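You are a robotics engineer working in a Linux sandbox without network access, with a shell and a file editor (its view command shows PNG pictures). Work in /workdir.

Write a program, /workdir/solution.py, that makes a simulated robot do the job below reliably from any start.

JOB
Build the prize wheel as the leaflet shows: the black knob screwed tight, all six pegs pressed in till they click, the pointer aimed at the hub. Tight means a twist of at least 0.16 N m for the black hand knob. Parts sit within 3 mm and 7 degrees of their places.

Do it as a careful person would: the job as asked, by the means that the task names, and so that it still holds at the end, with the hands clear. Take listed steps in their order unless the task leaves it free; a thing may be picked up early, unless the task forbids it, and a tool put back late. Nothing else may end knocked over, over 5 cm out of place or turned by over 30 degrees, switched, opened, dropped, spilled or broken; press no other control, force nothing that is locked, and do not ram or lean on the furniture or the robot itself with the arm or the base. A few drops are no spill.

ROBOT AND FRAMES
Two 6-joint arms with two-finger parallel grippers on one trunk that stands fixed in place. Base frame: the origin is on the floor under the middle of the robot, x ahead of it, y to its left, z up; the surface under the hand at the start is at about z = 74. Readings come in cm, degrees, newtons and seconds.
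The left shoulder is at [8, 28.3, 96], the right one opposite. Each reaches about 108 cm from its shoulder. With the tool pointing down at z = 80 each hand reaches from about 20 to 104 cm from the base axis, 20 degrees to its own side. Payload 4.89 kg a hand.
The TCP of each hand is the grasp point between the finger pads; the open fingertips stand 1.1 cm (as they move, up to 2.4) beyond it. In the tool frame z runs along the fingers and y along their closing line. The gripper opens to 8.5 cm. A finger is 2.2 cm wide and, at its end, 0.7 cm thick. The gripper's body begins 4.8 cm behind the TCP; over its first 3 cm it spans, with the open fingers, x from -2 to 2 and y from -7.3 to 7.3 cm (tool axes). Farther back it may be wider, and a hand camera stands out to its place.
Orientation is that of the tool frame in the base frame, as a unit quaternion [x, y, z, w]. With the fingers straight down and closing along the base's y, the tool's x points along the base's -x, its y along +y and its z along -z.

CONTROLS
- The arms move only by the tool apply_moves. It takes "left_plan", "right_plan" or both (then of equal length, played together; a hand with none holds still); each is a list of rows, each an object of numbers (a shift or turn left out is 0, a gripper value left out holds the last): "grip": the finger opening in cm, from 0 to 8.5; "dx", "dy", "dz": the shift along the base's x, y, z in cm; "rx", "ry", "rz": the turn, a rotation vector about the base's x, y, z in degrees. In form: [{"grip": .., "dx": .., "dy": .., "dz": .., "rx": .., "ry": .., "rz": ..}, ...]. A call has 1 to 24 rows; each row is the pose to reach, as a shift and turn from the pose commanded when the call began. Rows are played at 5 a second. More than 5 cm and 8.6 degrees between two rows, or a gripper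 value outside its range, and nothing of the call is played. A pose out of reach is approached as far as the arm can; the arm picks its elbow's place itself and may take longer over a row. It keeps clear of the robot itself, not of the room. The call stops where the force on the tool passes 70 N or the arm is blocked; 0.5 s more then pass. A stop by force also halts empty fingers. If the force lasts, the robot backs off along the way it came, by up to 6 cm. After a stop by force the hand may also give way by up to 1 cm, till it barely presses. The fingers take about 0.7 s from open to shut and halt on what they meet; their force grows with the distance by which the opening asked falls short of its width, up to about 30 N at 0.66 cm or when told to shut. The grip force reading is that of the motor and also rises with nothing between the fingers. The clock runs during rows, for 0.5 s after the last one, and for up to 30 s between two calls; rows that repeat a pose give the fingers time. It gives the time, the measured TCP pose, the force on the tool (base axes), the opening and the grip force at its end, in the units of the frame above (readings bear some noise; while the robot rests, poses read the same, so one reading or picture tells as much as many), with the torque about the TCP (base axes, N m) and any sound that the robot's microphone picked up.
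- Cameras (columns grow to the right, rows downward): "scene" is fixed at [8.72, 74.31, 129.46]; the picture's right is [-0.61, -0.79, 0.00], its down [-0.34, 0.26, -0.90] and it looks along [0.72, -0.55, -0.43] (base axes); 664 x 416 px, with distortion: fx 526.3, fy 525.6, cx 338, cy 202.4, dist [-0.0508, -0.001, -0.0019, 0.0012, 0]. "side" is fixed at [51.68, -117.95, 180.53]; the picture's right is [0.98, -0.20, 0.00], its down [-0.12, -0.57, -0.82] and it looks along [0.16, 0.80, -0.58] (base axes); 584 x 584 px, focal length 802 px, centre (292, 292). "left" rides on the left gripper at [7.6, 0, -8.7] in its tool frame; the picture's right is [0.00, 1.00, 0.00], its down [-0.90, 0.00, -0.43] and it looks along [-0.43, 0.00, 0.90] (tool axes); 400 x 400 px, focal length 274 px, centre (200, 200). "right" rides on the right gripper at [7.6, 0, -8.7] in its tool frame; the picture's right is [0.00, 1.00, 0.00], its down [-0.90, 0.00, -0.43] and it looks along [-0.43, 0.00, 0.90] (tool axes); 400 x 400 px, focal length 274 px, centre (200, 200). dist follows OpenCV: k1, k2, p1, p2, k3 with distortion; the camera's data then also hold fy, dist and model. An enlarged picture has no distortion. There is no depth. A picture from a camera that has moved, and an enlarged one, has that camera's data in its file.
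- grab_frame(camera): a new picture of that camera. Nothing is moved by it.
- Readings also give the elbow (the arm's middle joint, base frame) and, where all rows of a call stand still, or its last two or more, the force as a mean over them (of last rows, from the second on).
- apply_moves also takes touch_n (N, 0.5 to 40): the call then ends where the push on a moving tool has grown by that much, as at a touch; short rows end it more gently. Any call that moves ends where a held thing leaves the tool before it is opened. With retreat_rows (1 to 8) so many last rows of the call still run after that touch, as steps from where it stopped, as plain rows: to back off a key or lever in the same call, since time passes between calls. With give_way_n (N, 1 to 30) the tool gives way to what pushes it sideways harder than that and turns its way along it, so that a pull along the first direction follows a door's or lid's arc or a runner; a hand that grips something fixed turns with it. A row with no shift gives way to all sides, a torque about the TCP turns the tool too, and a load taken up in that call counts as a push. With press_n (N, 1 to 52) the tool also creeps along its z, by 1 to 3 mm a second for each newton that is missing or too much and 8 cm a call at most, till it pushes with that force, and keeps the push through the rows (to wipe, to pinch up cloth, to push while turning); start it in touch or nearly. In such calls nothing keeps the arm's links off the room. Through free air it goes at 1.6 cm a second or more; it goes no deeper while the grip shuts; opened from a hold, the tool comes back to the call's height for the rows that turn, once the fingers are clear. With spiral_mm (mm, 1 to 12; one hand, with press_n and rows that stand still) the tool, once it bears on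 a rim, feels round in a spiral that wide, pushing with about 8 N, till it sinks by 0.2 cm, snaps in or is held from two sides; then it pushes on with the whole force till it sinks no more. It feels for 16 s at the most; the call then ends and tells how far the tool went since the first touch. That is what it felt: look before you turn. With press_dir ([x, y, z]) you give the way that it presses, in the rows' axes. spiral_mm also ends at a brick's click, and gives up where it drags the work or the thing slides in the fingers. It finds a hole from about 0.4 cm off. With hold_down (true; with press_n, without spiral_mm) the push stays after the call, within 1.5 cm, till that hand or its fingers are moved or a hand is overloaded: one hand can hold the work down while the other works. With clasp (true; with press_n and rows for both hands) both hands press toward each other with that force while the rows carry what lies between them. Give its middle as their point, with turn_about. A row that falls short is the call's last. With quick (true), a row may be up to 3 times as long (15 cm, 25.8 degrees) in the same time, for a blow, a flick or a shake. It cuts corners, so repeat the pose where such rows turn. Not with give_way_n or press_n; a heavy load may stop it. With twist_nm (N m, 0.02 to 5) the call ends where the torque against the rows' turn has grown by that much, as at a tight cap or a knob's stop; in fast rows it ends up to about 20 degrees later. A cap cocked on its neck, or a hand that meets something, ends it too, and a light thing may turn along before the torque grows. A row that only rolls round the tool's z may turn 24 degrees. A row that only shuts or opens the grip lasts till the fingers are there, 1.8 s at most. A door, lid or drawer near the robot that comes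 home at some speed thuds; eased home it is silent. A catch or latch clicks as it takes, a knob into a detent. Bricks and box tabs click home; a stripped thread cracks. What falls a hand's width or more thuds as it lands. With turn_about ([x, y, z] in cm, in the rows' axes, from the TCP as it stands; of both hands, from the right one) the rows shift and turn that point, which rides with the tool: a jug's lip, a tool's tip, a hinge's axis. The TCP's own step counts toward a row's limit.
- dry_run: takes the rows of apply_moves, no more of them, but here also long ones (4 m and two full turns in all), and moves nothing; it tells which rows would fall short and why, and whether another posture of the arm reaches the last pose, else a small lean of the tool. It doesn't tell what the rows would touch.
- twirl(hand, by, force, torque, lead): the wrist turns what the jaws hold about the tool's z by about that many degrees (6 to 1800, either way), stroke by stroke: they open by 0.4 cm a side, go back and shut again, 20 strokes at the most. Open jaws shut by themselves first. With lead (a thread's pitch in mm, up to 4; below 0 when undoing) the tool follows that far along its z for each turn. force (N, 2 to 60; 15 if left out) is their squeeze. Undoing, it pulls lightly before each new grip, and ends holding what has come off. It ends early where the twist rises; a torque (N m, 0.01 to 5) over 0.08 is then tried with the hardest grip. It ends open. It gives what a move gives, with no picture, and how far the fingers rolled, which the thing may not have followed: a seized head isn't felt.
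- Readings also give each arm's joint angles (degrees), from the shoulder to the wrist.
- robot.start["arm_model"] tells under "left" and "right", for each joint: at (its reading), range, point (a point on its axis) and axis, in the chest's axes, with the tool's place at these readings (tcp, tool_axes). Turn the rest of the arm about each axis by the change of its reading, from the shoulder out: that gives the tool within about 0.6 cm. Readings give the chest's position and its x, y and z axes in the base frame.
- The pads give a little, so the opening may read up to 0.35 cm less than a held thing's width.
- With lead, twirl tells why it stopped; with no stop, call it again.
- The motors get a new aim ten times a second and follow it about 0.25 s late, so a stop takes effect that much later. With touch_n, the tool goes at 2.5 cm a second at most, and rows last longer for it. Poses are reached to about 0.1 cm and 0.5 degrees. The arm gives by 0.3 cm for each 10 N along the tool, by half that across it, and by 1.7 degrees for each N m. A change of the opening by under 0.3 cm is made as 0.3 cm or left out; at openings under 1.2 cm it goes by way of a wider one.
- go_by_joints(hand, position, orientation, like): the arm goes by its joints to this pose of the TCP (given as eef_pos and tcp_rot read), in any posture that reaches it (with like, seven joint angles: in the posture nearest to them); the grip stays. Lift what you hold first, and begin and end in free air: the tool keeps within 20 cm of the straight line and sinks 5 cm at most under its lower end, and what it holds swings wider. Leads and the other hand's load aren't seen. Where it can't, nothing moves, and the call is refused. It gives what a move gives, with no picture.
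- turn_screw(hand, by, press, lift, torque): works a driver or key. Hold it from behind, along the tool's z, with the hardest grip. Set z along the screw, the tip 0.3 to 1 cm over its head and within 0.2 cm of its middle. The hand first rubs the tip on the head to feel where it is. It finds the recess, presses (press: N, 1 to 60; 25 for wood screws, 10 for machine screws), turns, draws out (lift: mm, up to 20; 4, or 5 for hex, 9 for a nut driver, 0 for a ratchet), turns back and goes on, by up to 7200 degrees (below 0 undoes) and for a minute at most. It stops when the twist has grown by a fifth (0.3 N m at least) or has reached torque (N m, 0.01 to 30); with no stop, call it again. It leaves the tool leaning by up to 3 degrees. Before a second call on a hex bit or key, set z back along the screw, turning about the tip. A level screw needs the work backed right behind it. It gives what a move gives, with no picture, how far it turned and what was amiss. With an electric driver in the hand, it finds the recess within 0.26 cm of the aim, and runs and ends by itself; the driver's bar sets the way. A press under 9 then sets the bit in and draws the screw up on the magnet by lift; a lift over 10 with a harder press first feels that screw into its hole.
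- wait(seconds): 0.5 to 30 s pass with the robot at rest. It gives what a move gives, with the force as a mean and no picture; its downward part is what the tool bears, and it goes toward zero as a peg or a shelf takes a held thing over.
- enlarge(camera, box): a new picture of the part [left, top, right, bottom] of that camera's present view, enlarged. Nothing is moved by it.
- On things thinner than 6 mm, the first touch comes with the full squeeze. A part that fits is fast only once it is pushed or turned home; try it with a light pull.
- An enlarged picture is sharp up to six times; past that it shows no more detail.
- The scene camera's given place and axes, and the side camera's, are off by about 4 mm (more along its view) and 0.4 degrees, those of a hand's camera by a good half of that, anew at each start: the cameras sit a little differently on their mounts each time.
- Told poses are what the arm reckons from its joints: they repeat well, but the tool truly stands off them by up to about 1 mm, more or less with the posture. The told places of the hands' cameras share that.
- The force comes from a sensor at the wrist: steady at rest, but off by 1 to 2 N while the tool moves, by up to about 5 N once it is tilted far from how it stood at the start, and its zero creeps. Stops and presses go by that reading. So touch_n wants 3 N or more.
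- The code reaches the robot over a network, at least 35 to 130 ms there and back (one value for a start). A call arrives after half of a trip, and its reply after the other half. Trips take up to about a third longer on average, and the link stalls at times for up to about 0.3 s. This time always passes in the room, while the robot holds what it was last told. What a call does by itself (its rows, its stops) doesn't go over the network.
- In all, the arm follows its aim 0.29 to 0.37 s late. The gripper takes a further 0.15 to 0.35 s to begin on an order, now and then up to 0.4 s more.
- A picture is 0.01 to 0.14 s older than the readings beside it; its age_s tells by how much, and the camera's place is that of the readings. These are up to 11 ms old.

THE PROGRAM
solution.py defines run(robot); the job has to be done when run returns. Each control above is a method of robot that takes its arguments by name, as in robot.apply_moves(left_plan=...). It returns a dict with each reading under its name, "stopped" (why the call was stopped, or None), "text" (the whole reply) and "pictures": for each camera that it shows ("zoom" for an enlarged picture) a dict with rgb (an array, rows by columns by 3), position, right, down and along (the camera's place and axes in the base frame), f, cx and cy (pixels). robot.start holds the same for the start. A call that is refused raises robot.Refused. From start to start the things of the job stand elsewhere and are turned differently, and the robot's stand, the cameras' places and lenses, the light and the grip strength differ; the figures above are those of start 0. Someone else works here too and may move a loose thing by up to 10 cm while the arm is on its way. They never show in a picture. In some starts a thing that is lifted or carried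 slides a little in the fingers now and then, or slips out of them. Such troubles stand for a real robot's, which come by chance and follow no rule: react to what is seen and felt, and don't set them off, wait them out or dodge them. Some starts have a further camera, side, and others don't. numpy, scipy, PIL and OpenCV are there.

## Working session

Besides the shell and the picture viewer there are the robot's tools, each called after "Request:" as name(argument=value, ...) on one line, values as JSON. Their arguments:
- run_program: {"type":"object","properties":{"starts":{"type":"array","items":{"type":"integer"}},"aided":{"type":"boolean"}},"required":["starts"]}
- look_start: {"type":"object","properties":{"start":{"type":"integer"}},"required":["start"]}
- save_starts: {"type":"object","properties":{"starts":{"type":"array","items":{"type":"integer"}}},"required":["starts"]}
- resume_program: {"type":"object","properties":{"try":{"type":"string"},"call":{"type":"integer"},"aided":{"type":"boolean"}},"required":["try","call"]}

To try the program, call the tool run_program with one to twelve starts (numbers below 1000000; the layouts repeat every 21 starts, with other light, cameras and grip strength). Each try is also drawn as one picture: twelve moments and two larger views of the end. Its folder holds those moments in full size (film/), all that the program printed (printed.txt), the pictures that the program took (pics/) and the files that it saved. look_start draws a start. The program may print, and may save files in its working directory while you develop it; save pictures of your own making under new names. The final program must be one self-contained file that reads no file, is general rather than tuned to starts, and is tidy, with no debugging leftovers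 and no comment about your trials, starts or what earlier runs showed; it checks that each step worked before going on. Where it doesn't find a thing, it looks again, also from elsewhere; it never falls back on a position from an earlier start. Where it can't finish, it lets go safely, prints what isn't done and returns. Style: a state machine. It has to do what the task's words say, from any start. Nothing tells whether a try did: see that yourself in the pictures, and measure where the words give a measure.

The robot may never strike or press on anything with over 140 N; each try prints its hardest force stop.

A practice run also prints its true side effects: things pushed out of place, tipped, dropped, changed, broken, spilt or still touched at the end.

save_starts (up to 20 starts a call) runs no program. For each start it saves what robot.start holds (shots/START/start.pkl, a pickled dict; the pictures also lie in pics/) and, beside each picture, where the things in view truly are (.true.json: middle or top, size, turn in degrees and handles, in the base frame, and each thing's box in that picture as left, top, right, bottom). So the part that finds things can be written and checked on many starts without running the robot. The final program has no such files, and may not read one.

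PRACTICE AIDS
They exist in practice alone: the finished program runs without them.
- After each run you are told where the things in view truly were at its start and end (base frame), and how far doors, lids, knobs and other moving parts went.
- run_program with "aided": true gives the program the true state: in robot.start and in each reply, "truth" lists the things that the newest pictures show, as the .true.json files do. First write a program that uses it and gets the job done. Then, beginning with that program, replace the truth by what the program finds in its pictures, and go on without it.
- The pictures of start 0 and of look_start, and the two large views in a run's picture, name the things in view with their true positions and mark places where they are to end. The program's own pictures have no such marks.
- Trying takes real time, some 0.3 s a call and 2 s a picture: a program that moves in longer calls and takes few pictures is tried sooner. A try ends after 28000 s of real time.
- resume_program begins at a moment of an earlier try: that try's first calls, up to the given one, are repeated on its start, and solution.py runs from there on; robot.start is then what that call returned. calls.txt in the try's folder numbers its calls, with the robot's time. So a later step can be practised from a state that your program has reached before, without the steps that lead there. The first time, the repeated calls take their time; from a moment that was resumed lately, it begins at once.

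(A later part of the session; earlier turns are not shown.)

```bash
cd /workdir; md5sum solution.py dev/final_048.py; wc -l src/*.py; diff -r src dev/src_v048 && echo same; ls runs | tail -30; cat build.sh; cat dev/ed.py
```

```text
2f75897e2c8150f6af7d13f0a474b463  solution.py
2f75897e2c8150f6af7d13f0a474b463  dev/final_048.py
  125 src/1_geometry.py
  217 src/2_kit.py
  358 src/3_vision.py
  241 src/4_arm.py
  176 src/5_plan.py
  213 src/6_bench.py
  544 src/7_job.py
 1874 total
same
048_start127
048_start128
048_start129
048_start130
048_start131
049_start132
049_start133
049_start134
049_start135
049_start136
049_start137
049_start138
049_start139
049_start140
050_start140
051_start140
052_start140
053_start140
054_start140
055_start140
056_start140
057_start132
057_start140
058_start132
059_start132
060_start132
061_start132
062_start132
063_start132
064_start132
#!/bin/bash
# build.sh [final]
cd /workdir; cat src/[1-9]_*.py > solution.py
[ "$1" = final ] || cat dev/footer.py >> solution.py
python3 -c "import ast;ast.parse(open('/workdir/solution.py').read())" && wc -l solution.py
def sub(f,a,b,n=1):
    f='/workdir/'+f; s=open(f).read(); assert s.count(a)>=1,(f,a)
    assert n!=1 or s.count(a)==1,('several',f,a)
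    open(f,'w').write(s.replace(a,b))
def between(f,a,b,new):
    f='/workdir/'+f; s=open(f).read(); i=s.index(a); j=s.index(b,i) if b else len(s); open(f,'w').write(s[:i]+new+s[j:])
G,K,V,A,P,B,J=['src/'+x for x in ('1_geometry.py','2_kit.py','3_vision.py','4_arm.py','5_plan.py','6_bench.py','7_job.py')]
```

```bash
cd /workdir; cat src/4_arm.py
```

```text
# ---------------------------------------------------------------------------- the arms

WIDE = 8.5
MOUNT = posed((7.57, 0, -8.65), np.array([[0, 1, 0], [-0.9026, 0, -0.4305], [-0.4305, 0, 0.9026]]).T)
ARM_LENGTH, WRIST_OFFSET, WRIST_LINK, WRIST_TO_TCP = 81.7, 13.4, 10.0, 24.2
TABLE = 74.0                # a first guess; each arm measures the table's height for itself
CRUISE = 10.4               # the lowest point of hand and load travels this far over the table
PARKING = np.array([44.0, 46.0, 26.0])      # for the left hand, and mirrored for the right
DOWN = [0.0, 0.0, -1.0]
PRESS_GIVE = 0.054          # cm for each newton


class Setback(Exception):
    """A step went wrong, and the job has to look again before it goes on."""


def tip_length(opening):
    """How far the fingertips stand beyond the TCP."""
    return float(np.interp(opening, (0, 1.3, 2.5, 4.0, 5.5, 7.0, 8.5), (2.36, 2.39, 2.35, 2.2, 1.96, 1.58, 1.06)))


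def box(*layers):
    """The corners of a body in the tool frame, from layers of (least x, most x, least y, most y, z)."""
    return np.array([(x, y, z) for x0, x1, y0, y1, z in layers for x in (x0, x1) for y in (y0, y1)], float)


def hand_pieces(opening):
    """The fingers, their links and the palm, as convex pieces in the tool frame."""
    tip, half = tip_length(opening), opening / 2
    finger = [box((-0.85, 0.85, half, half + 0.7, tip), (-1.1, 1.1, half, half + 0.7, tip - 0.4),
                  (-1.1, 1.1, half, half + 0.7, tip - 3.8)),
              box((-0.8, 0.8, half + 0.7, half + 1.0, tip - 0.65), (-0.8, 0.8, half + 0.7, half + 1.45, tip - 1.1),
                  (-1.3, 1.3, half + 0.5, half + 1.45, tip - 3.6)),
              box((-1.6, 1.6, half + 0.1, half + 2.6, tip - 3.6), (-2, 2, 0.7 + 0.3 * half, 6.4 + 0.22 * half, -6.5))]
    return finger + [piece * (1, -1, 1) for piece in finger] + [box((-2, 2, -3, 3, -4.8), (-2, 2, -3, 3, -6.5))]


@functools.lru_cache(None)
def hand_points(opening):
    """Points along all edges of the hand, with its camera and what stands out behind, in the tool frame."""
    rear = [box((6.3, 9.8, -1.5, 1.5, -8.0), (6.3, 9.8, -1.5, 1.5, -11.2)),
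            box((-5.3, 6.3, -1.5, 1.5, -8.0), (-5.3, 6.3, -3.8, 3.8, -11.7))]
    pairs = np.array([pair for piece in hand_pieces(opening) + rear for pair in itertools.combinations(piece, 2)])
    share = np.linspace(0, 1, 7)[:, None, None]
    points = (pairs[:, 0] * (1 - share) + pairs[:, 1] * share).reshape(-1, 3)
    return points[np.unique(np.round(points / 0.45), axis=0, return_index=True)[1]]


class Arm:
    """One arm with its gripper and camera. The closing line is always kept level."""

    def __init__(self, robot, name):
        self.robot, self.name, self.reading = robot, name, robot.start
        self.side = 1 if name == 'left' else -1
        self.shoulder = np.array([6.0, 42.0 * self.side, 96.0 - TABLE])
        self.mount, self.table, self.calibrated = MOUNT, TABLE, False
        self.aim = self.pose                    # the pose last commanded
        self.snapped = False                    # whether a snap was heard since this was last cleared
        self.load, self.hold = None, None       # the kind of part in the fingers and its pose in the tool frame
        self.width = None                       # the opening with that part in them

    @property
    def pose(self):
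        axes = Rotation.from_quat(self.reading[f'{self.name}_tcp_rot']).as_matrix()
        return raised(posed(self.reading[f'{self.name}_eef_pos'], axes), -self.table)

    @property
    def opening(self):
        return self.reading[f'{self.name}_opening']

    @property
    def force(self):
        return np.array(self.reading[f'{self.name}_wrist_force'])

    @property
    def twist(self):
        """The torque against a clockwise turn."""
        return self.reading[f'{self.name}_torque'][2]

    @property
    def roll(self):
        return self.posture(self.aim)[1]

    def outward(self, point):
        """The heading of the arm's plane with the wrist over a point."""
        way = point[:2] - self.shoulder[:2]
        return heading(way) + self.side * math.degrees(math.asin(WRIST_OFFSET / max(norm(way), 20)))

    def posture(self, tool):
        """For a tool pose: how much farther the arm could stretch, the wrist's roll and the wrist's first joint."""
        wrist = tool[:3, 3] - WRIST_TO_TCP * tool[:3, 2]
        plane = self.outward(wrist)
        link = np.cross(tool[:3, 2], direction(plane + 90))
        link /= norm(link)
        joint = wrist - WRIST_LINK * link
        spare = ARM_LENGTH - math.hypot((joint - self.shoulder) @ direction(plane), joint[2] - self.shoulder[2])
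        return spare, -heading((-tool[:3, 0] @ link, tool[:3, 1] @ link)), joint

    def within_reach(self, tool, margin=0.6):
        """The pose drawn toward the shoulder as far as it has to be."""
        while self.posture(tool)[0] < margin:
            tool = frame(-0.3 * direction(heading(tool[:2, 3] - self.shoulder[:2]))) @ tool
        return tool

    def lowest(self, tool):
        """The height of the lowest point of hand and load."""
        points = hand_points(0.0)
        if self.load:
            points = np.vstack([points, apply(self.hold, self.load.points)])
        return apply(tool, points)[:, 2].min()

    def aloft(self, tool):
        return self.within_reach(raised(tool, max(CRUISE - self.lowest(tool), 0)))

    def facing(self, point, distance, turn=0.0, floor=0.0):
        """A pose with a point that far ahead of the TCP and the hand above a floor; it leans out as far as needed."""
        for lean in range(0, 30, 5):
            tool = tool_at(point, self.outward(point) + turn, lean * math.cos(math.radians(turn))) @ frame((0, 0, -distance))
            tool = raised(tool, max(floor - self.lowest(tool), 0))
            if self.posture(tool)[0] > 1:
                break
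        return self.within_reach(tool)

    def vantage(self, point, distance, turn=0.0):
        return self.facing(point, distance, turn, CRUISE)

    def call(self, control, **arguments):
        """Gives an order. Returns why it was stopped, or None."""
        self.reading = getattr(self.robot, control)(**arguments)
        self.snapped |= 'snap' in str(self.reading.get('heard'))
        stopped = self.reading['stopped'] or ('out of reach' if 'out of reach' in self.reading['text'] else None)
        # The motors leave a small error standing. Only what goes beyond it tells that the aim has changed.
        pose = self.pose
        shift = np.clip(self.aim[:3, 3] - pose[:3, 3], -0.06, 0.06)
        turn = np.clip(Rotation.from_matrix(self.aim[:3, :3] @ pose[:3, :3].T).as_rotvec(degrees=True), -0.3, 0.3)
        exact = stopped is None and control == 'apply_moves' and 'press_n' not in arguments
        self.aim = posed(pose[:3, 3] + shift, nudge(shift, turn)[:3, :3] @ pose[:3, :3]) if exact else pose
        if self.load and self.opening < self.width - 0.4:
            kind, self.load = self.load, None
            raise Setback(f'the {kind.name} slipped out of the fingers')
        return stopped

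    def play(self, rows, **options):
        return self.call('apply_moves', **{f'{self.name}_plan': rows}, **options)

    def move(self, *poses, step=3.5, grip=None, **options):
        """Goes in straight legs through the poses, step cm a row. Returns why it was stopped, or None."""
        def place(tool):
            middle = self.outward(tool[:3, 3])
            return np.r_[tool[:3, 3], middle + wrap(yaw_of(tool) - middle), lean_of(tool)]
        path = []
        for leg in itertools.pairwise((self.aim, *poses)):
            a, b = map(place, leg)
            margin = min(0.6, *(self.posture(end)[0] for end in leg)) - 0.05
            rows = math.ceil(norm((b - a)[:3]) / step + norm((b - a)[3:]) / 7.5 - 0.05)
            path += [self.within_reach(tool_at(p[:3], *p[3:]), margin) for p in np.linspace(a, b, rows + 1)[1:]]
        return self.follow(path + [poses[-1]], grip, **options)

    def follow(self, path, grip=None, **options):
        """Plays one row for each pose. Returns why it was stopped, or None."""
        for first in range(0, len(path), 20):
            now, leg = self.aim, path[first:first + 20]
            rows = [row(tool[:3, 3] - now[:3, 3], tool[:3, :3] @ now[:3, :3].T, grip) for tool in leg]
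            self.aim = leg[-1]
            if stopped := self.play(rows, **options):
                return stopped
        return None

    def go(self, *poses, **options):
        """A move through free air."""
        if self.move(*poses, **options):
            raise Setback(f'the {self.name} arm was stopped on its way')

    def travel(self, goal, grip=None):
        """Goes up, across and down to a pose. An arm that is stopped turns back, so as not to be caught there."""
        start = self.aloft(self.aim)
        if self.move(start, self.aloft(goal), goal, step=2.5 if self.load else 4.0, grip=grip):
            self.move(self.aloft(self.aim), start, touch_n=10)
            raise Setback(f'the {self.name} arm could not get through')

    def press(self, force, rows=5, **options):
        """Pushes straight down on the spot."""
        return self.play([row()] * rows, press_n=force, press_dir=DOWN, **options)

    def wring(self, axis, angle, force):
        """Pushes down and turns to and fro about the upright through a point, so that what is pushed doesn't bind."""
        path = [turned(self.aim, angle * math.sin(i * math.pi / 6), axis) for i in range(13)]
        self.follow(path, press_n=force, press_dir=DOWN)

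    def ease_off(self):
        """Takes back what a push has left the arm's aim below the hand."""
        self.play([row((0, 0, PRESS_GIVE * max(self.force[2], 0)))])

    def screw(self, axis, angle, step, lead=0.0, **options):
        """Turns clockwise straight above a point, step degrees a row, and sinks by lead cm a turn."""
        angles = np.linspace(0, angle, max(math.ceil(abs(angle) / step), 1) + 1)[1:]
        path = [tool_at((*axis[:2], self.aim[2, 3] - lead * a / 360), yaw_of(self.aim) - a) for a in angles]
        return self.follow(path + path[-1:] * 2, **options)

        self.play([row(grip=opening)])

    def picture(self):
        picture, = self.robot.grab_frame(camera=self.name)['pictures'].values()
        return picture

    def colour(self):
        """The table's colour as this camera shows it, taken at its first look."""
        return table_colour(self.picture()['rgb'])

    def look(self, point=None, size=None):
        """The camera's whole view, or the part that many cm wide round a point, enlarged."""
        if point is None:
            picture = self.picture()
        else:
            whole = self.robot.start['pictures'][self.name]
            side = whole['rgb'].shape[0]
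            x, y, depth = apply(inv(self.pose @ self.mount), point)
            half = int(np.clip(whole['f'] * size / max(depth, 1) / 2, side / 12 + 1, side / 2 - 1))
            u, v = (int(np.clip(side / 2 + whole['f'] * a / max(depth, 1), half, side - half)) for a in (x, y))
            picture = self.robot.enlarge(camera=self.name, box=[u - half, v - half, u + half, v + half])['pictures']['zoom']
        axes = Rotation.from_matrix(np.c_[picture['right'], picture['down'], picture['along']] @ MOUNT[:3, :3].T)
        view = View(picture, self.colour, posed(self.pose[:3, 3], axes.as_matrix()), self.mount)
        view.hide(hand_pieces(self.opening), view.tool)
        return view

    def look_past(self, point=None, size=None):
        """A view in which the part in the fingers counts as hidden too."""
        view = self.look(point, size)
        if self.load:
            view.hide(self.load.solid, view.tool @ self.hold)
        return view


def row(shift=(0, 0, 0), turn=np.eye(3), grip=None):
    values = (*shift, *Rotation.from_matrix(turn).as_rotvec(degrees=True))
    entries = dict(zip(('dx', 'dy', 'dz', 'rx', 'ry', 'rz'), map(float, values)))
    return entries if grip is None else {**entries, 'grip': float(grip)}
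```

```bash
cd /workdir; sed -n 1,300p src/7_job.py
```

```text
# ---------------------------------------------------------------------------- the job

STATIONS = ((75, 36), (76, -18), (78, 8), (88, 45), (88, 15), (88, -15), (62, -15), (62, 15), (62, 45), (75, 62), (75, -42))
RELAY_STATIONS = ((64, 5), (64, -20), (64, 30), (82, 5))
CALIBRATION_VIEWS = ((0, 0, (0, 0, 16)), (65, 0, (3, 4, 9)), (30, 25, (-1, -3, 12)),    # turn, lean, spot in the tool frame
                     (-30, -15, (5, 4, 12)), (-65, 0, (3, -4, 9)), (0, 0, (0, 0, 6)))
VIEW_TURNS = (0, 70, -70, 130)
KNOB_TIGHT, KNOB_AIM = 0.19, 0.25       # N m; both have a margin over the 0.16 asked for
MAX_ROLL, MAX_STROKES = 145, 14
MAX_DRIFT = 3.5                         # degrees that the wheel may be left turned
MAX_SETBACKS = 12                       # in one step


class State(enum.Enum):
    SURVEY = enum.auto()
    CALIBRATE = enum.auto()
    CHOOSE = enum.auto()
    PULL = enum.auto()
    FIND = enum.auto()
    PLAN = enum.auto()
    DRAG = enum.auto()
    PICK = enum.auto()
    SET_DOWN = enum.auto()
    AIM = enum.auto()
    INSERT = enum.auto()
    THREAD = enum.auto()
    TIGHTEN = enum.auto()
    CLICK = enum.auto()
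    PRESS = enum.auto()
    CHECK = enum.auto()
    TURN_BACK = enum.auto()
    RECOVER = enum.auto()
    LEAVE = enum.auto()
    DONE = enum.auto()


class Job:
    """The state machine: each state is the method of its name and returns the next state."""

    def __init__(self, robot):
        self.robot = robot
        self.arms = [Arm(robot, 'left'), Arm(robot, 'right')]
        self.arm = self.arms[0]         # the arm at work
        self.bench = Bench()
        self.step = None                # the step in hand
        self.part = None                # the loose part chosen for it
        self.grasp = None               # how that part is taken
        self.rest = None                # where it is set down on its way, if it takes two grasps
        self.goal = None                # where the held part is to go
        self.lost_at = None             # where the hand was when it last came up empty
        self.tried = []                 # the hand's headings in the picks since the last good one
        self.twist = 0.0                # the most that the knob has borne
        self.clicks = 0                 # fitted pegs that were heard to click
        self.setbacks = 0

    def run(self):
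        state = State.SURVEY
        while state is not State.DONE:
            try:
                state = getattr(self, state.name.lower())()
            except (Setback, self.robot.Refused) as trouble:
                print(f'{state.name.lower()}: {trouble}')
                self.setbacks += 1
                state = State.RECOVER
            if self.setbacks > MAX_SETBACKS and state is State.RECOVER:
                state = State.LEAVE if self.setbacks <= MAX_SETBACKS + 3 else State.DONE
        if self.bench.todo:
            print('not done:', ', '.join(step.kind.name for step in self.bench.todo))
        else:
            print(f'the prize wheel is built: the knob bore {self.twist:.2f} N m, {self.clicks} pegs were heard to click')

    # ------------------------------------------------------------------------ the hands

    def other(self, arm):
        return self.arms[arm is self.arms[0]]

    def park(self, arm):
        """Takes an arm out of the way; a load stays over the table, where it came from."""
        spot = PARKING * (1, arm.side, 1)
        if arm.load:
            arm.travel(arm.aloft(self.part.pose @ inv(arm.hold)))
        elif norm(arm.pose[:3, 3] - spot) > 3:
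            arm.travel(tool_at(spot, arm.outward(spot)))

    def use(self, arm):
        """Gives the table to one arm."""
        self.park(self.other(arm))
        self.arm = arm
        return arm

    def gap(self):
        """How far the held part is above its goal."""
        return (self.arm.pose @ self.arm.hold)[2, 3] - self.goal[2, 3]

    def release(self):
        """Lets go and backs off; the part counts as loose until its step is checked."""
        arm = self.arm
        self.part = Sighting(arm.load, arm.pose @ arm.hold, 1.0)
        self.bench.note(self.part)
        arm.load = None
        arm.set_grip(arm.width + LET_GO)
        arm.go(arm.within_reach(raised(arm.aim, self.part.kind.top + 0.3)), step=1.0)

    def put(self, rest):
        """Sets the held part down by touch."""
        arm = self.use(self.arm)
        turn = best_turn(arm, arm.load, arm.hold, arm.width, rest, self.bench.obstacles())[1]
        tool = rest @ frame(yaw=turn) @ inv(arm.hold)
        arm.travel(arm.within_reach(raised(tool, 1.5 - arm.load.bottom)))
        arm.move(raised(tool, -0.05), step=0.4, touch_n=5)
        self.release()

    def handles(self, step):
        """The ways to take hold of a fitted part, the easiest first."""
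        seat = self.bench.seat(step)
        return find_grasps(self.arms, step.kind, seat, clear_of(seat[:, 3], self.bench.obstacles()))

    def haul(self, kind, grasp, motion):
        """Takes hold of a fitted part, gives it a level motion and lets go."""
        arm = self.use(grasp.arm)
        arm.travel(raised(grasp.tool, kind.top), grip=grasp.width + JAW_GAP)
        arm.go(grasp.tool, step=0.5, touch_n=8)
        arm.set_grip(0)
        arm.move(motion @ arm.aim, step=0.3, touch_n=18)
        arm.set_grip(grasp.width + JAW_GAP)

    def grasps(self, part, snug=True):
        """The ways to take a loose part, the easiest first; one from a side that was tried in vain counts as harder."""
        grasps = find_grasps(self.arms, part.kind, part.pose, self.bench.around(part), snug)
        for grasp in grasps:
            grasp.cost += 3 * sum(abs(wrap(yaw_of(grasp.tool) - yaw)) < 40 for yaw in self.tried)
        return sorted(grasps, key=lambda grasp: grasp.cost)

    def direct_way(self, part):
        """The cost and the grasp that take a part to its seat in one go."""
        return easiest(self.grasps(part), part.kind, part.pose, self.bench.seat(self.step), self.bench.obstacles(but=part))

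    # ------------------------------------------------------------------------ the cameras

    @property
    def view_turn(self):
        """After each setback things are looked at from another side."""
        return VIEW_TURNS[self.setbacks % len(VIEW_TURNS)]

    def stations(self, places=STATIONS):
        """Views of the table from one place after another."""
        for point in np.c_[places, np.zeros(len(places))]:
            free = [arm for arm in self.arms if arm.load is None]
            arm = self.use(min(free, key=lambda arm: norm(arm.shoulder - point)))
            arm.travel(arm.vantage(point, 23), grip=WIDE)
            yield arm.look()

    def wheel_views(self):
        """Near views of the fitted wheel, a quarter at a time."""
        arm, wheel = self.arm, self.bench.wheel
        if wheel is not None:
            middle = apply(wheel, (0, 0, WHEEL_FACE - WHEEL_SEAT))
            self.use(arm).travel(arm.vantage(middle, 15, self.view_turn), grip=WIDE)
            for angle in range(45, 360, 90):
                yield arm.look(middle + 4.5 * direction(yaw_of(arm.pose) + angle), 12)

    def search(self, found):
        """Looks over the table until found() holds; tells whether it came to that."""
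        views = self.stations()
        while not found():
            view = next(views, None)
            if view is None:
                return False
            self.bench.scan(view)
        return True

    def measure_base(self):
        """Measures the base from above, or seeks it, and returns the view. A hand with the wheel in it can't see it."""
        bench, worker = self.bench, self.arm
        try:
            for _ in range(4):
                arm = self.use(self.other(worker) if worker.load is WHEEL else worker)
                middle = apply(bench.base, (2.5, 0, 0))
                arm.travel(arm.vantage(middle, 22), grip=None if arm.load else WIDE)
                view = arm.look_past()
                if not bench.track([view], whole=True):
                    if not bench.spot_base(arm.look_past()) and not any(map(bench.spot_base, self.stations())):
                        break
                elif norm(apply(bench.base, (2.5, 0, 0)) - middle) < 1.5:
                    return view
            raise Setback('the base is nowhere to be seen')
        finally:
            self.arm = worker

    def examine(self, part):
        """Measures a loose part from two sides. Tells whether it is there, and forgets it if not."""
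        arm, kind, bench = self.arm, part.kind, self.bench
        above = arm.vantage(part.middle, 12 + kind.radius / 2, self.view_turn)
        views = []
        for aside in (-3.5, 3.5):
            arm.travel(arm.within_reach(above @ frame((0, aside, 0))), grip=WIDE)
            views.append(arm.look(part.middle, 2 * kind.radius + 6))
        seen = [new for new in bench.spot(kind, views[0]) if new.near(part, 3)]
        seen.sort(key=lambda new: norm(new.middle - part.middle))
        pose, quality = measure(kind, views, [new.pose for new in seen if new.same(seen[0])] + [part.pose])
        fair = kind.fallen_fit if kind.lying(pose) else FAIR_FIT
        there = quality > fair and kind.lowest(pose) > -0.3 and filled(kind, views[0], pose) > 0.5
        bench.forget(part)
        if not there:
            bench.mistaken.append(part)
        if not there or kind.lowest(pose) < 0.3 or kind.lying(pose):
            view = arm.look()
            bench.scan(view)
            bench.trays = tray_edges(view)
        if there:
            part.pose, part.score = pose, 1.0
            bench.note(part)
        return there

    def glance(self, part, slack, rise=0.0, fair=0.4):
        """Makes sure from near that a loose part is still in its place, and corrects that place."""
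        kind = part.kind
        view = self.arm.look(part.middle, 2 * kind.radius + 4)
        pose, quality = refine(kind.marks_in(part.pose), [view], part.pose, slack, rise, turn=kind.turn_spread(part.pose))
        if quality < fair or apart(pose, part.pose) > 2 * slack:
            self.bench.forget(part)
            raise Setback(f'the {kind.name} is not where it was')
        part.pose = raised(pose, part.pose[2, 3] - pose[2, 3])

    # ------------------------------------------------------------------------ states

    def survey(self):
        """Looks till the base and a part of each kind are seen well. What stays unsure is sought again in its turn."""
        bench = self.bench
        self.search(bench.complete)
        if bench.base is None or not bench.rounds():
            bench.mistaken.clear()
            raise Setback('the kit is nowhere to be seen')
        return State.CALIBRATE

    def calibrate(self):
        """Finds how each camera sits on its hand, and the table's height, from several views of a round part."""
        bench = self.bench
        for arm in reversed(self.arms):
            if arm.calibrated:
                continue
            part = bench.yardstick(arm)
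            bench.mistaken.append(part)
            self.use(arm).travel(arm.vantage(part.middle, 16), grip=WIDE)
            self.glance(part, 1.0, rise=1.0, fair=FAIR_FIT)
            middle, views = part.middle, []
            for turn, lean, spot in CALIBRATION_VIEWS:
                arm.go(arm.within_reach(tool_at(middle, arm.outward(middle) + turn, lean) @ frame(-np.array(spot))))
                views.append(arm.look(middle, 2 * part.kind.radius + 3.5))
            mount, pose, quality = fit_mount(part.kind, views, part.pose)
            if quality < 0.7:
                bench.forget(part)
                raise Setback(f'the {arm.name} camera could not be calibrated')
            arm.mount, arm.calibrated = mount, True
            arm.table += pose[2, 3] - part.pose[2, 3]
            arm.aim = raised(arm.aim, part.pose[2, 3] - pose[2, 3])
        bench.mistaken.clear()
        self.measure_base()
        return State.CHOOSE

    def choose(self):
        """Takes the next step; of the holes, the farthest comes first, so that no peg stands in the hand's way."""
        bench = self.bench
        if not bench.todo:
            return State.TURN_BACK
        alike = [step for step in bench.todo if step.kind is bench.todo[0].kind]
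        self.step = max(alike, key=lambda step: norm(bench.seat(step)[:2, 3] - self.arms[0].shoulder[:2]))
        return State.FIND if placeable(self.arms, self.step.kind, bench.seat(self.step), bench.fixtures()) else State.PULL

    def pull(self):
        """Draws a base that stands too far off into reach, by the knob or else the wheel's hub."""
        bench = self.bench
        bench.trays = tray_edges(self.measure_base())
        handle = next((step for step in reversed(bench.built) if step.kind in (WHEEL, KNOB)), None)
        grasps = handle and self.handles(handle)
        shift = bench.way_into_reach(self.arms) if grasps else None
        if shift is not None:
            self.haul(handle.kind, grasps[0], frame(shift))
        raise Setback(f'the seat of the {self.step.kind.name} was out of reach')

    def find(self):
        """Chooses a part and measures it: first one that is in the way or was dropped, then the surest and handiest."""
        kind, bench = self.step.kind, self.bench
        bench.trays = NO_OBSTACLES
        if not self.search(lambda: bench.sightings(kind)):
            bench.mistaken.clear()
            self.setbacks += 2
            raise Setback(f'the {kind.name} is nowhere to be seen')
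        ways = {part: self.direct_way(part) for part in bench.sightings(kind)}

        def rank(part):
            off_tray = abs(part.pose[2, 3] - kind.tray) > 0.1
            dropped = off_tray and self.lost_at is not None and apart(part.pose, self.lost_at) < 20
            in_the_way = part.sure and apart(part.pose, bench.base) < 11
            return min(ways[part][0], 12) * (kind is PEG) - 25 * part.score - 20 * dropped - 40 * in_the_way
        self.part = min(ways, key=rank)
        grasp = ways[self.part][1]
        self.use(grasp.arm if grasp else min(self.arms, key=lambda arm: norm(arm.shoulder - self.part.middle)))
        return State.PLAN if self.examine(self.part) else State.FIND
```

```bash
cd /workdir; sed -n 300,544p src/7_job.py
```

```text
    def plan(self):
        """Chooses hand and grasp. A part that can't go to its seat in one grasp goes to a free place first."""
        part, bench = self.part, self.bench
        self.grasp, self.rest = self.direct_way(part)[1], None
        if self.grasp:
            return State.PICK
        grasps = self.grasps(part) or self.grasps(part, snug=False)
        if not grasps:
            return State.DRAG
        best = math.inf, None, None
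        for view in self.stations(RELAY_STATIONS):
            spots = free_spots(view, part.kind.width / 2 + 2.6)[:6]
            way = plan_rest(grasps, part.kind, part.pose, spots, bench.seat(self.step), bench.obstacles(but=part), self.arms)
            best = min(best, way, key=lambda way: way[0])
            if best[0] < DEAD_END:
                break
        _, self.grasp, self.rest = best
        if self.grasp is None:
            bench.forget(part)
            raise Setback(f'there is no free place for the {part.kind.name}')
        return State.PICK

    def drag(self):
        """Draws a part that the fingers can't get round into the open, under the shut fingertips."""
        part, obstacles = self.part, self.bench.around(self.part)
        top = (*part.middle[:2], apply(part.pose, part.kind.points)[:, 2].max())
        tools = [tool_at(top, yaw, lean) @ frame((0, 0, -tip_length(0))) for yaw in range(0, 360, 30) for lean in (0, 15)]
        ways = [(strain(arm, tool, 0, 3, obstacles), arm, tool) for arm in self.arms for tool in tools]
        cost, arm, tool = min(ways, key=lambda way: way[0])
        self.bench.forget(part)
        if cost < math.inf:
            self.use(arm).travel(raised(tool, 1.5), grip=0)
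            arm.move(raised(tool, -0.3), step=0.25, touch_n=4)
            arm.move(frame(way_out(part.kind, part.pose, obstacles)) @ arm.aim, step=0.25, press_n=4, press_dir=DOWN)
        raise Setback(f'the {part.kind.name} was hemmed in')

    def pick(self):
        """Takes the part after a last look, and tells by the opening that it is between the pads."""
        grasp, part, kind = self.grasp, self.part, self.part.kind
        arm, hold = self.use(grasp.arm), inv(grasp.tool) @ part.pose
        above = apply(part.pose, kind.points)[:, 2].max() - arm.lowest(grasp.tool) + 0.5
        hover = arm.vantage(part.middle, 10) if kind.lying(part.pose) else arm.within_reach(raised(grasp.tool, above + 1.5))
        self.tried.append(yaw_of(grasp.tool))
        arm.travel(hover, grip=grasp.width + JAW_GAP)
        self.glance(part, 0.4)
        tool = part.pose @ inv(hold)
        if kind.lying(part.pose):
            arm.travel(raised(tool, above + 1.5))
        arm.go(raised(tool, above), step=1.0)
        arm.go(tool, step=0.5, touch_n=8)
        arm.set_grip(0)
        self.bench.forget(part)
        if abs(arm.opening - grasp.width) > (0.4 if grasp.snug else grasp.width / 2):
            arm.set_grip(grasp.width + JAW_GAP)
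            raise Setback(f'the fingers did not get hold of the {kind.name}')
        arm.load, arm.width, arm.hold = kind, arm.opening, inv(arm.pose) @ part.pose
        arm.hold[1, 3] = hold[1, 3]
        if kind is KNOB and apart(part.pose, self.bench.base) < 0.5:
            self.goal = part.pose
            return State.THREAD
        arm.go(raised(arm.aim, 0.8 - kind.bottom), step=0.4)
        self.lost_at, self.tried = None, []
        return State.AIM if self.rest is None else State.SET_DOWN

    def set_down(self):
        """Puts the part on its resting place, from where it is taken anew."""
        self.put(self.rest)
        self.setbacks += 1
        return State.FIND if self.setbacks <= MAX_SETBACKS else State.LEAVE

    def aim(self):
        """Carries the part near its seat, backed off so that the camera sees past it, and measures the seat."""
        arm, step, bench = self.use(self.arm), self.step, self.bench
        kind, seat = step.kind, bench.seat(step)
        cost, turn = best_turn(arm, kind, arm.hold, arm.width, seat, bench.obstacles())
        if cost == math.inf:
            self.rest = self.part.pose
            return State.SET_DOWN
        tool = seat @ frame(yaw=turn) @ inv(arm.hold)
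        back = (step.hover + self.setbacks % 3) / tool[2, 2] ** 2
        views = []
        for aside in (5, -5) if kind is WHEEL else (0,):
            (arm.go if views else arm.travel)(arm.within_reach(tool @ frame((0, aside, -back))))
            views.append(arm.look_past(seat[:3, 3], 5) if step.marks else arm.look_past())
        if step.marks:
            bench.hide(views[0], KNOB, PEG)
            seen, quality = refine(step.marks, views, seat, 0.4, turn=0)
            found = quality > 0.5 and apart(seen, seat) < 0.5
            seat = seen if quality > FAIR_FIT else seat
        else:
            found, seat = bench.track(views, whole=False), bench.seat(step)
        if not found:
            raise Setback(f'the seat of the {kind.name} is not where it was')
        self.goal = seat @ frame(yaw=turn)
        return State.INSERT

    def insert(self):
        """Lowers the part by touch; where it bears on a rim, the hand feels for the hole."""
        arm, kind = self.arm, self.step.kind
        tool = self.goal @ inv(arm.hold)
        arm.snapped = False
        arm.go(arm.within_reach(raised(tool, self.step.hover)), raised(tool, kind.stroke + 1.0), step=1.5)
        arm.move(raised(tool, -0.05), step=0.25, touch_n=5)
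        if kind is KNOB:
            return State.THREAD
        entered = kind.stroke - 0.3
        for force in (6, 10, 10, 14, 14):
            if arm.snapped or self.gap() < (entered if kind is PEG else 0.07):
                break
            if force > 6 and self.gap() > entered:
                arm.press(force, spiral_mm=4)
            else:
                arm.press(force, rows=8)
            if self.gap() > 0.3 and kind is not PEG:
                arm.move(raised(arm.aim, -self.gap() - 0.05), step=0.25, touch_n=5)
        if self.gap() > entered - 0.1 * (kind is not PEG) and not arm.snapped:
            raise Setback(f'the {kind.name} does not go in')
        if kind is PEG:
            return State.CLICK
        self.release()
        return State.CHECK

    def thread(self):
        """Turns the knob under a light push, then tries it with a light pull."""
        arm, axis = self.arm, self.goal[:3, 3]
        for _ in range(2):
            arm.press(3)
            arm.screw(axis, arm.roll + MAX_ROLL, 6, press_n=3, press_dir=DOWN, twist_nm=0.1)
            arm.ease_off()
            level = arm.aim
            if arm.move(raised(level, 0.6), step=0.06, touch_n=3):
                arm.go(level)
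                return State.TIGHTEN
            arm.screw(axis, arm.roll - MAX_ROLL, 8)
        raise Setback('the knob has not caught the thread')

    def tighten(self):
        """Runs the knob down in strokes, and ends in small steps till the wrist feels it tight."""
        arm, axis = self.arm, self.goal[:3, 3]
        self.twist = 0.0
        for _ in range(MAX_STROKES):
            arm.set_grip(KNOB.width + JAW_GAP)
            zero = arm.twist
            arm.screw(axis, -KNOB.period * ((MAX_ROLL + 15 - arm.roll) // KNOB.period), 8)
            arm.set_grip(0)
            if arm.screw(axis, arm.roll + MAX_ROLL, 3.5, THREAD_PITCH, twist_nm=0.1):
                for _ in range(8):
                    if self.twist < KNOB_AIM:
                        arm.screw(axis, 3, 1)
                        self.twist = max(self.twist, arm.twist - zero)
            if self.twist > KNOB_TIGHT:
                break
        self.release()
        if self.twist <= KNOB_TIGHT:
            raise Setback('the knob does not get tight')
        return State.CHECK

    def click(self):
        """Presses the peg in the fingers till it snaps in and on to its seat, or till it slides in them."""
        arm = self.arm
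        for force in (12, 15, 20, 27):
            if not arm.snapped and self.gap() > -0.2:
                arm.wring((arm.pose @ arm.hold)[:3, 3], 6, force)
        if arm.snapped:
            arm.press(12)
        self.release()
        return State.CHECK if arm.snapped else State.PRESS

    def press(self):
        """Presses a peg that stands in its hole with the shut fingertips."""
        arm, top = self.arm, apply(self.goal, (0, 0, PEG.top))
        tool = arm.facing(top, tip_length(0))
        arm.travel(raised(tool, 1.5), grip=0)
        for force in (15, 25, 35):
            if not arm.move(raised(tool, -0.6), step=0.25, touch_n=5):
                raise Setback('the peg has fallen out of its hole')
            if arm.pose[2, 3] - tool[2, 3] < 0.1:
                return State.CHECK
            arm.wring(top, 15, force)
            if arm.snapped:
                arm.press(15)
            arm.ease_off()
            arm.go(raised(tool, 1.5), step=0.5)
            if arm.snapped:
                return State.CHECK
        raise Setback('the peg has not clicked')

    def check(self):
        """Looks whether the part is on its seat, and where base and wheel stand now."""
        step, bench = self.step, self.bench
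        bench.forget(self.part)
        bench.enter(step, done=True)
        view = self.measure_base()
        if step.kind is not WHEEL and filled(step.kind, view, bench.seat(step)) < 0.25:
            bench.enter(step, done=False)
            raise Setback(f'the {step.kind.name} is not on its seat')
        self.clicks += step.kind is PEG and self.arm.snapped
        self.setbacks = 0
        return State.CHOOSE

    def turn_back(self):
        """Where the work has turned the wheel, turns it back by a peg."""
        bench = self.bench
        for _ in range(2):
            if abs(bench.drift) <= MAX_DRIFT:
                break
            grasps = [grasp for step in bench.built if step.kind is PEG for grasp in self.handles(step)]
            if grasps:
                self.haul(PEG, min(grasps, key=lambda grasp: grasp.cost), turned(frame(), -bench.drift, bench.wheel[:3, 3]))
                self.measure_base()
        if abs(bench.drift) > MAX_DRIFT:
            print(f'not done: the wheel is still turned by {bench.drift:.0f} degrees')
        return State.LEAVE

    def recover(self):
        """Backs off and looks again at what may have changed. A part that keeps failing is put back and taken anew."""
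        arm, bench = self.arm, self.bench
        if not all(a.calibrated for a in self.arms):
            return State.SURVEY
        if arm.move(arm.aloft(arm.aim), step=0.5, touch_n=7) and arm.load:
            self.release()
        if arm.load:
            self.measure_base()
            if self.setbacks % 3 == 0 and self.rest is None:
                self.rest = self.part.pose
            return State.AIM if self.rest is None else State.SET_DOWN
        self.lost_at = frame((*arm.aim[:2, 3], 0))
        arm.travel(arm.vantage(self.lost_at[:3, 3], 23), grip=WIDE)
        below = arm.look()
        for view in (self.measure_base(), below, *self.wheel_views()):
            bench.scan(view)
        return State.CHOOSE

    def leave(self):
        """Puts back what is still held and takes both hands clear."""
        if self.arm.load:
            self.put(self.part.pose)
        for arm in self.arms:
            self.park(arm)
        return State.DONE


def run(robot):
    Job(robot).run()
```

```bash
cd /workdir; cat src/1_geometry.py src/2_kit.py
```

```text
"""Builds the prize wheel: disc, wheel, washer, knob, six pegs, post and pointer, in the leaflet's order.

Parts are found with the hand cameras by fitting their outlines, carried by whichever hand
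reaches both ends, and set in by touch. Lengths are in cm, angles in degrees, poses are 4 x 4
matrices in the base frame, but with heights counted from the table. A part's origin is the
middle of the face that it sits on.
"""
import enum
import functools
import itertools
import math
from dataclasses import dataclass

import cv2
import numpy as np
from numpy.linalg import inv, norm
from scipy import ndimage, signal
from scipy.optimize import least_squares
from scipy.spatial.transform import Rotation


# ---------------------------------------------------------------------------- geometry

def frame(xyz=(0, 0, 0), yaw=0.0, pitch=0.0):
    """The pose at xyz that is turned about z by yaw, then about its own y by pitch."""
    cy, sy = math.cos(math.radians(yaw)), math.sin(math.radians(yaw))
    cp, sp = math.cos(math.radians(pitch)), math.sin(math.radians(pitch))
    return np.array([[cy * cp, -sy, cy * sp, xyz[0]],
                     [sy * cp, cy, sy * sp, xyz[1]],
                     [-sp, 0.0, cp, xyz[2]],
                     [0.0, 0.0, 0.0, 1.0]])


def posed(xyz, axes):
    pose = frame(xyz)
    pose[:3, :3] = axes
    return pose


def nudge(xyz, rotvec):
    return posed(xyz, Rotation.from_rotvec(rotvec, degrees=True).as_matrix())


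def raised(pose, dz):
    return frame((0, 0, dz)) @ pose


def tool_at(xyz, yaw=0.0, lean=0.0):
    """A tool pose with a level closing line; the fingers lean from straight down toward the heading yaw."""
    return frame(xyz, yaw, 180.0 - lean)


def apply(pose, points):
    return np.asarray(points, float) @ pose[:3, :3].T + pose[:3, 3]


def wrap(angle, period=360.0):
    return (angle + period / 2) % period - period / 2


def heading(vector):
    return math.degrees(math.atan2(vector[1], vector[0]))


def direction(angle):
    return np.array([math.cos(math.radians(angle)), math.sin(math.radians(angle)), 0.0])


def yaw_of(pose):
    return wrap(heading(pose[:3, 1]) - 90)


def lean_of(tool):
    return math.degrees(math.atan2(tool[:3, 2] @ direction(yaw_of(tool)), -tool[2, 2]))


def tilt_of(pose):
    return math.degrees(math.acos(np.clip(pose[2, 2], -1, 1)))


def upturned(pose):
    return tilt_of(pose) > 135


def turned(pose, angle, point):
    """The pose turned about the upright through a point."""
    return frame(point, angle) @ frame(-np.asarray(point)) @ pose


def apart(a, b):
    """The level distance between two poses."""
    return norm(a[:2, 3] - b[:2, 3])


def ramp(value, low, high):
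    return np.clip((value - low) / (high - low), 0, 1)


def band(value, *corners):
    """0 outside the outer two of four corners, and 1 between the inner two."""
    return ramp(value, *corners[:2]) - ramp(value, *corners[2:])


def lathe(*profile, at=(0, 0), sides=48):
    """The corners of a convex turned body, given as (radius, height) pairs."""
    a = np.arange(sides) * 2 * np.pi / sides
    return np.vstack([np.c_[at[0] + r * np.cos(a), at[1] + r * np.sin(a), np.full(sides, z)] for r, z in profile])


def prism(corners, *heights):
    return np.array([(x, y, z) for z in heights for x, y in corners], float)


def block(*profile, at=(0, 0)):
    """The corners of a convex square body, given as (side, height) pairs."""
    return np.array([(at[0] + i * side / 2, at[1] + j * side / 2, z)
                     for side, z in profile for i in (-1, 1) for j in (-1, 1)], float)


def star(*heights):
    """The knob's six-lobed head as convex pieces; a hollow lies toward x."""
    rim = [direction(a)[:2] * (1.657 - 0.131 * math.cos(math.radians(6 * a))) for a in np.arange(0, 367.5, 7.5)]
    return [prism([-0.2 * rim[i + 1], *rim[i:i + 3]], *heights) for i in range(0, 48, 2)]


# ---------------------------------------------------------------------------- the kit

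def tint(view, red, blue, red_spread, blue_spread):
    """How well each pixel matches a hue, from 0 to 1. Hues are log ratios against the table's green."""
    return np.exp(-0.5 * (((view.red - red) / red_spread) ** 2 + ((view.blue - blue) / blue_spread) ** 2))


def patch_sizes(mask):
    """For each pixel of a mask, the size of the patch that it belongs to."""
    labels = ndimage.label(mask)[0]
    return np.bincount(labels.ravel())[labels]


def cloth(view):
    return tint(view, 0.0, 0.0, 0.10, 0.14)


def off_cloth(view):
    return 1 - cloth(view)


def white(view):
    return tint(view, 0.215, 0.10, 0.09, 0.11) * ramp(view.light, -0.9, -0.4)


def bright(view):
    return white(view) * ramp(view.light, -0.2, 0.2)


def black(view):
    return tint(view, 0.22, 0.17, 0.11, 0.11)


def dull_black(view):
    neutral = ramp(view.red + view.blue, 0.1, 0.3) * ramp(-np.abs(view.red - view.blue), -0.3, -0.15)
    return neutral * ramp(-view.light, -0.45, -0.1)


def dark(view):
    return ramp(np.median(view.light) - view.light, 0.35, 1.1)


def glossy_black(view):
    return np.maximum(dull_black(view), dark(view))


def walnut(view):
    return band(view.red, 0.15, 0.4, 0.75, 0.95) * band(view.blue, -0.55, -0.35, 0.05, 0.2)


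def birch(view):
    return tint(view, 0.35, -0.05, 0.07, 0.09)


def beech(view):
    sheen = 0.1 * ramp(view.light, 0.25, 0.5)
    return band(view.red, 0.36, 0.46, 0.68, 0.8) * ramp(view.blue, -0.7, -0.55) * ramp(sheen - view.blue, 0.14, 0.26)


def brass(view):
    """Its hue lies between the wheel's yellow and orange. A glint can look like those, but is smaller than a sector."""
    yellowish = ramp(-view.blue, 0.25, 0.7) * band(view.red, 0.05, 0.25, 0.85, 1.1)
    paint = (yellowish > 0.1) & (np.abs(view.red - 0.52) > 0.1) & (view.light > 0.25)
    return yellowish * ~(paint & (patch_sizes(paint) > 10 * view.table_scale ** 2))


def scarlet(view):
    return ramp(view.red, 0.6, 1.1) * ramp(-np.abs(view.blue), -0.6, -0.35)


def painted(view):
    """The wheel's face with its white rim, against the table, the base or its own dark side."""
    face = np.maximum(bright(view), ramp(np.hypot(view.red - 0.3, view.blue), 0.45, 0.7) * ramp(view.light, -0.5, -0.1))
    return cv2.morphologyEx(face, cv2.MORPH_CLOSE, cv2.getStructuringElement(cv2.MORPH_ELLIPSE, (7, 7)))


SECTOR_HUES = ((0.64, 0.91), (-0.42, 0.70), (-0.54, -0.49), (0.35, -1.10), (0.76, -0.82), (1.37, 0.03))

PEG_TRAY, PARTS_TRAY = 1.55, 2.05
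BASE_TOP, AXLE_TOP, SOCKET = 2.0, 7.2, 11.2
WHEEL_SEAT, WHEEL_FACE, HUB_TOP, KNOB_SEAT, POST_SHOULDER = 2.8, 3.8, 5.6, 6.2, 4.6
LEVELS = (0.0, PEG_TRAY, PARTS_TRAY, WHEEL_FACE)        # what a loose part can rest on
HOLE_RING = 7.4
THREAD_PITCH = 0.125
FAIR_FIT, CLOSE_FIT = 0.62, 0.85        # shares of a part's outline that are found in a picture


@dataclass(frozen=True, eq=False)
class Kind:
    name: str
    solid: list             # convex pieces of the whole body
    marks: list             # (pieces, colour): the outlines by which it is located
    blob: object = None     # the colour by which it is first noticed
    fallen: tuple = ()      # (tilt, marks) for each way in which it can lie after a fall
    fallen_fit: float = FAIR_FIT    # how well those marks have to fit
    stands: bool = False    # whether it can be stood up again on the bare table
    width: float = 0.0      # between the pads
    waist: tuple = (0, 0, 0)    # the point that the pads close on
    tips: float = 0.0       # height of the fingertips over its origin when held
    grips: tuple = ()       # headings in its own frame at which the pads lie flat; none for a round one
    period: int = 0         # the least turn that brings it onto itself; 0 for a round one
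    easy_lean: int = 0      # the fingers lean farther than this only where they must
    tray: float = 0.0       # height of its tray
    stroke: float = 0.0     # the way from first touch to its seat

    def points(self):
        return np.vstack(self.solid)

    @property
    def radius(self):
        return norm(self.points[:, :2], axis=1).max()

    @property
    def top(self):
        return self.points[:, 2].max()

    @property
    def bottom(self):
        return self.points[:, 2].min()

    def lying(self, pose):
        return bool(self.fallen) and tilt_of(pose) > 30

    def marks_in(self, pose):
        return min([(0, self.marks), *self.fallen], key=lambda way: abs(way[0] - tilt_of(pose)))[1]

    def turn_spread(self, pose):
        """How far a fit may turn the part; not at all if it looks the same at every turn."""
        return 30.0 * bool(self.period or self.lying(pose))

    def lowest(self, pose):
        return apply(pose, self.points)[:, 2].min()

    def resting(self, pose, level):
        """The pose moved up or down till the part rests on a level."""
        return raised(pose, level - self.lowest(pose))

    def off_level(self, pose):
        """How far the part would have to rise to rest on the nearest level, or to stand in a hole there."""
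        heights = [self.lowest(pose)] + [pose[2, 3]] * (not self.lying(pose))
        return min((level - z for level in LEVELS for z in heights), key=abs)

    def oddness(self, pose):
        """How much a pose speaks against the fit that gave it: off a level, fallen over or sunk into the table."""
        return 0.25 * min(abs(self.off_level(pose)), 1) + 0.04 * self.lying(pose) + 0.2 * (self.lowest(pose) < -0.3)


def _base():
    rounds = np.linspace((9.98, 0.0), (2.72, 10.99), 6)
    slab = [lathe((r, 0), (r, BASE_TOP), at=(x, 0), sides=96) for r, x in rounds]
    axle = [lathe((0.6, BASE_TOP), (0.6, AXLE_TOP))]
    return Kind('base', slab + axle, [([np.vstack([slab[0], slab[-1]])], off_cloth)])


def _disc():
    body = [lathe((2.6, 0), (2.6, 0.8))]
    return Kind('disc', body, [(body, white)], white,
                width=5.2, waist=(0, 0, 0.5), tips=0.12, easy_lean=10, stroke=AXLE_TOP - BASE_TOP)


def _wheel():
    hub = [lathe((1.667, 1.0), (1.667, 2.7), (1.567, 2.8))]
    holes = [lathe((0.3, 1.0), at=HOLE_RING * direction(a), sides=16) for a in range(0, 360, 60)]
    marks = [([lathe((8.81, 1.0), sides=96)], painted), (holes, dark), (hub, beech)]
    return Kind('wheel', [lathe((8.8, 0), (8.8, 1.0), sides=96)] + hub, marks,
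                width=3.31, waist=(0, 0, 2.0), tips=1.2, period=360, easy_lean=15, stroke=AXLE_TOP - WHEEL_SEAT)


def _washer():
    body = [lathe((1.4, 0), (1.4, 0.5))]
    return Kind('washer', body, [(body, brass)], brass,
                width=2.8, waist=(0, 0, 0.35), tips=0.03, easy_lean=6, tray=PARTS_TRAY, stroke=AXLE_TOP - HUB_TOP)


def _knob():
    """On its side it can lie at any roll, so there its head counts as round, and fits less well."""
    body = [lathe((1.0, 0), (1.0, 1.2)), lathe((1.69, 1.2), (1.69, 2.38))]
    dome = [lathe((1.2, 2.38), (0.8, 2.6))]
    fallen = ((58, [(body, glossy_black)]), (90, [(body, glossy_black)]), (180, [(star(1.2), black)]))
    return Kind('knob', body + dome, [(star(2.38), black)], glossy_black, fallen, fallen_fit=0.47, stands=True,
                width=3.42, waist=(0, 0, 1.8), tips=1.0, grips=tuple(range(0, 360, 60)), period=60,
                stroke=AXLE_TOP - KNOB_SEAT)


def _peg():
    body = [lathe((0.655, 0), (0.655, 1.81), (0.57, 2.05), (0.37, 2.2), sides=32)]
    pin = [lathe((0.3, 0), (0.3, -0.75), (0.18, -0.9), sides=16)]
    fallen = tuple((tilt, [(body, white), (pin, beech)]) for tilt in (90, 180))
    return Kind('peg', body + pin, [(body, white)], white, fallen, fallen_fit=0.5,
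                width=1.3, waist=(0, 0, 1.15), tips=0.4, easy_lean=30, tray=PEG_TRAY, stroke=0.9)


def _post():
    body = [block((2.0, 0), (2.0, 2.52)), block((1.1, 2.52), (1.1, 3.6), (0.72, 3.8))]
    tenon = [block((1.4, 0), (1.4, -1.22), (1.1, -1.4))]
    return Kind('post', body + tenon, [(body, beech)], beech, ((90, [(body + tenon, beech)]),), stands=True,
                width=2.0, waist=(0, 0, 1.9), tips=1.2, grips=(0, 90, 180, 270), period=90, easy_lean=30,
                tray=PARTS_TRAY, stroke=1.4)


def _pointer():
    """The tip lies toward -x."""
    head = [(-2.92, 0), (-1.11, 1.4), (-1.11, -1.4)]
    halves = [[(-1.4, 1.1 * s), (2.2, 1.1 * s), (1.71, 0), (-1.4, -1.1 * s)] for s in (1, -1)]
    body = [prism(corners, 0, 1.0) for corners in [head] + halves]
    return Kind('pointer', body, [(body, scarlet)], scarlet,
                width=2.2, waist=(0.45, 0, 0.55), tips=0.1, grips=(0, 180), period=360, easy_lean=10,
                tray=PARTS_TRAY, stroke=1.2)


BASE, DISC, WHEEL, WASHER, KNOB = _base(), _disc(), _wheel(), _washer(), _knob()
PEG, POST, POINTER = _peg(), _post(), _pointer()
PEG_HOLE = [([lathe((0.307, 0), sides=24)], dark)]
POST_HOLE = [([block((1.425, 0))], dark)]
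```

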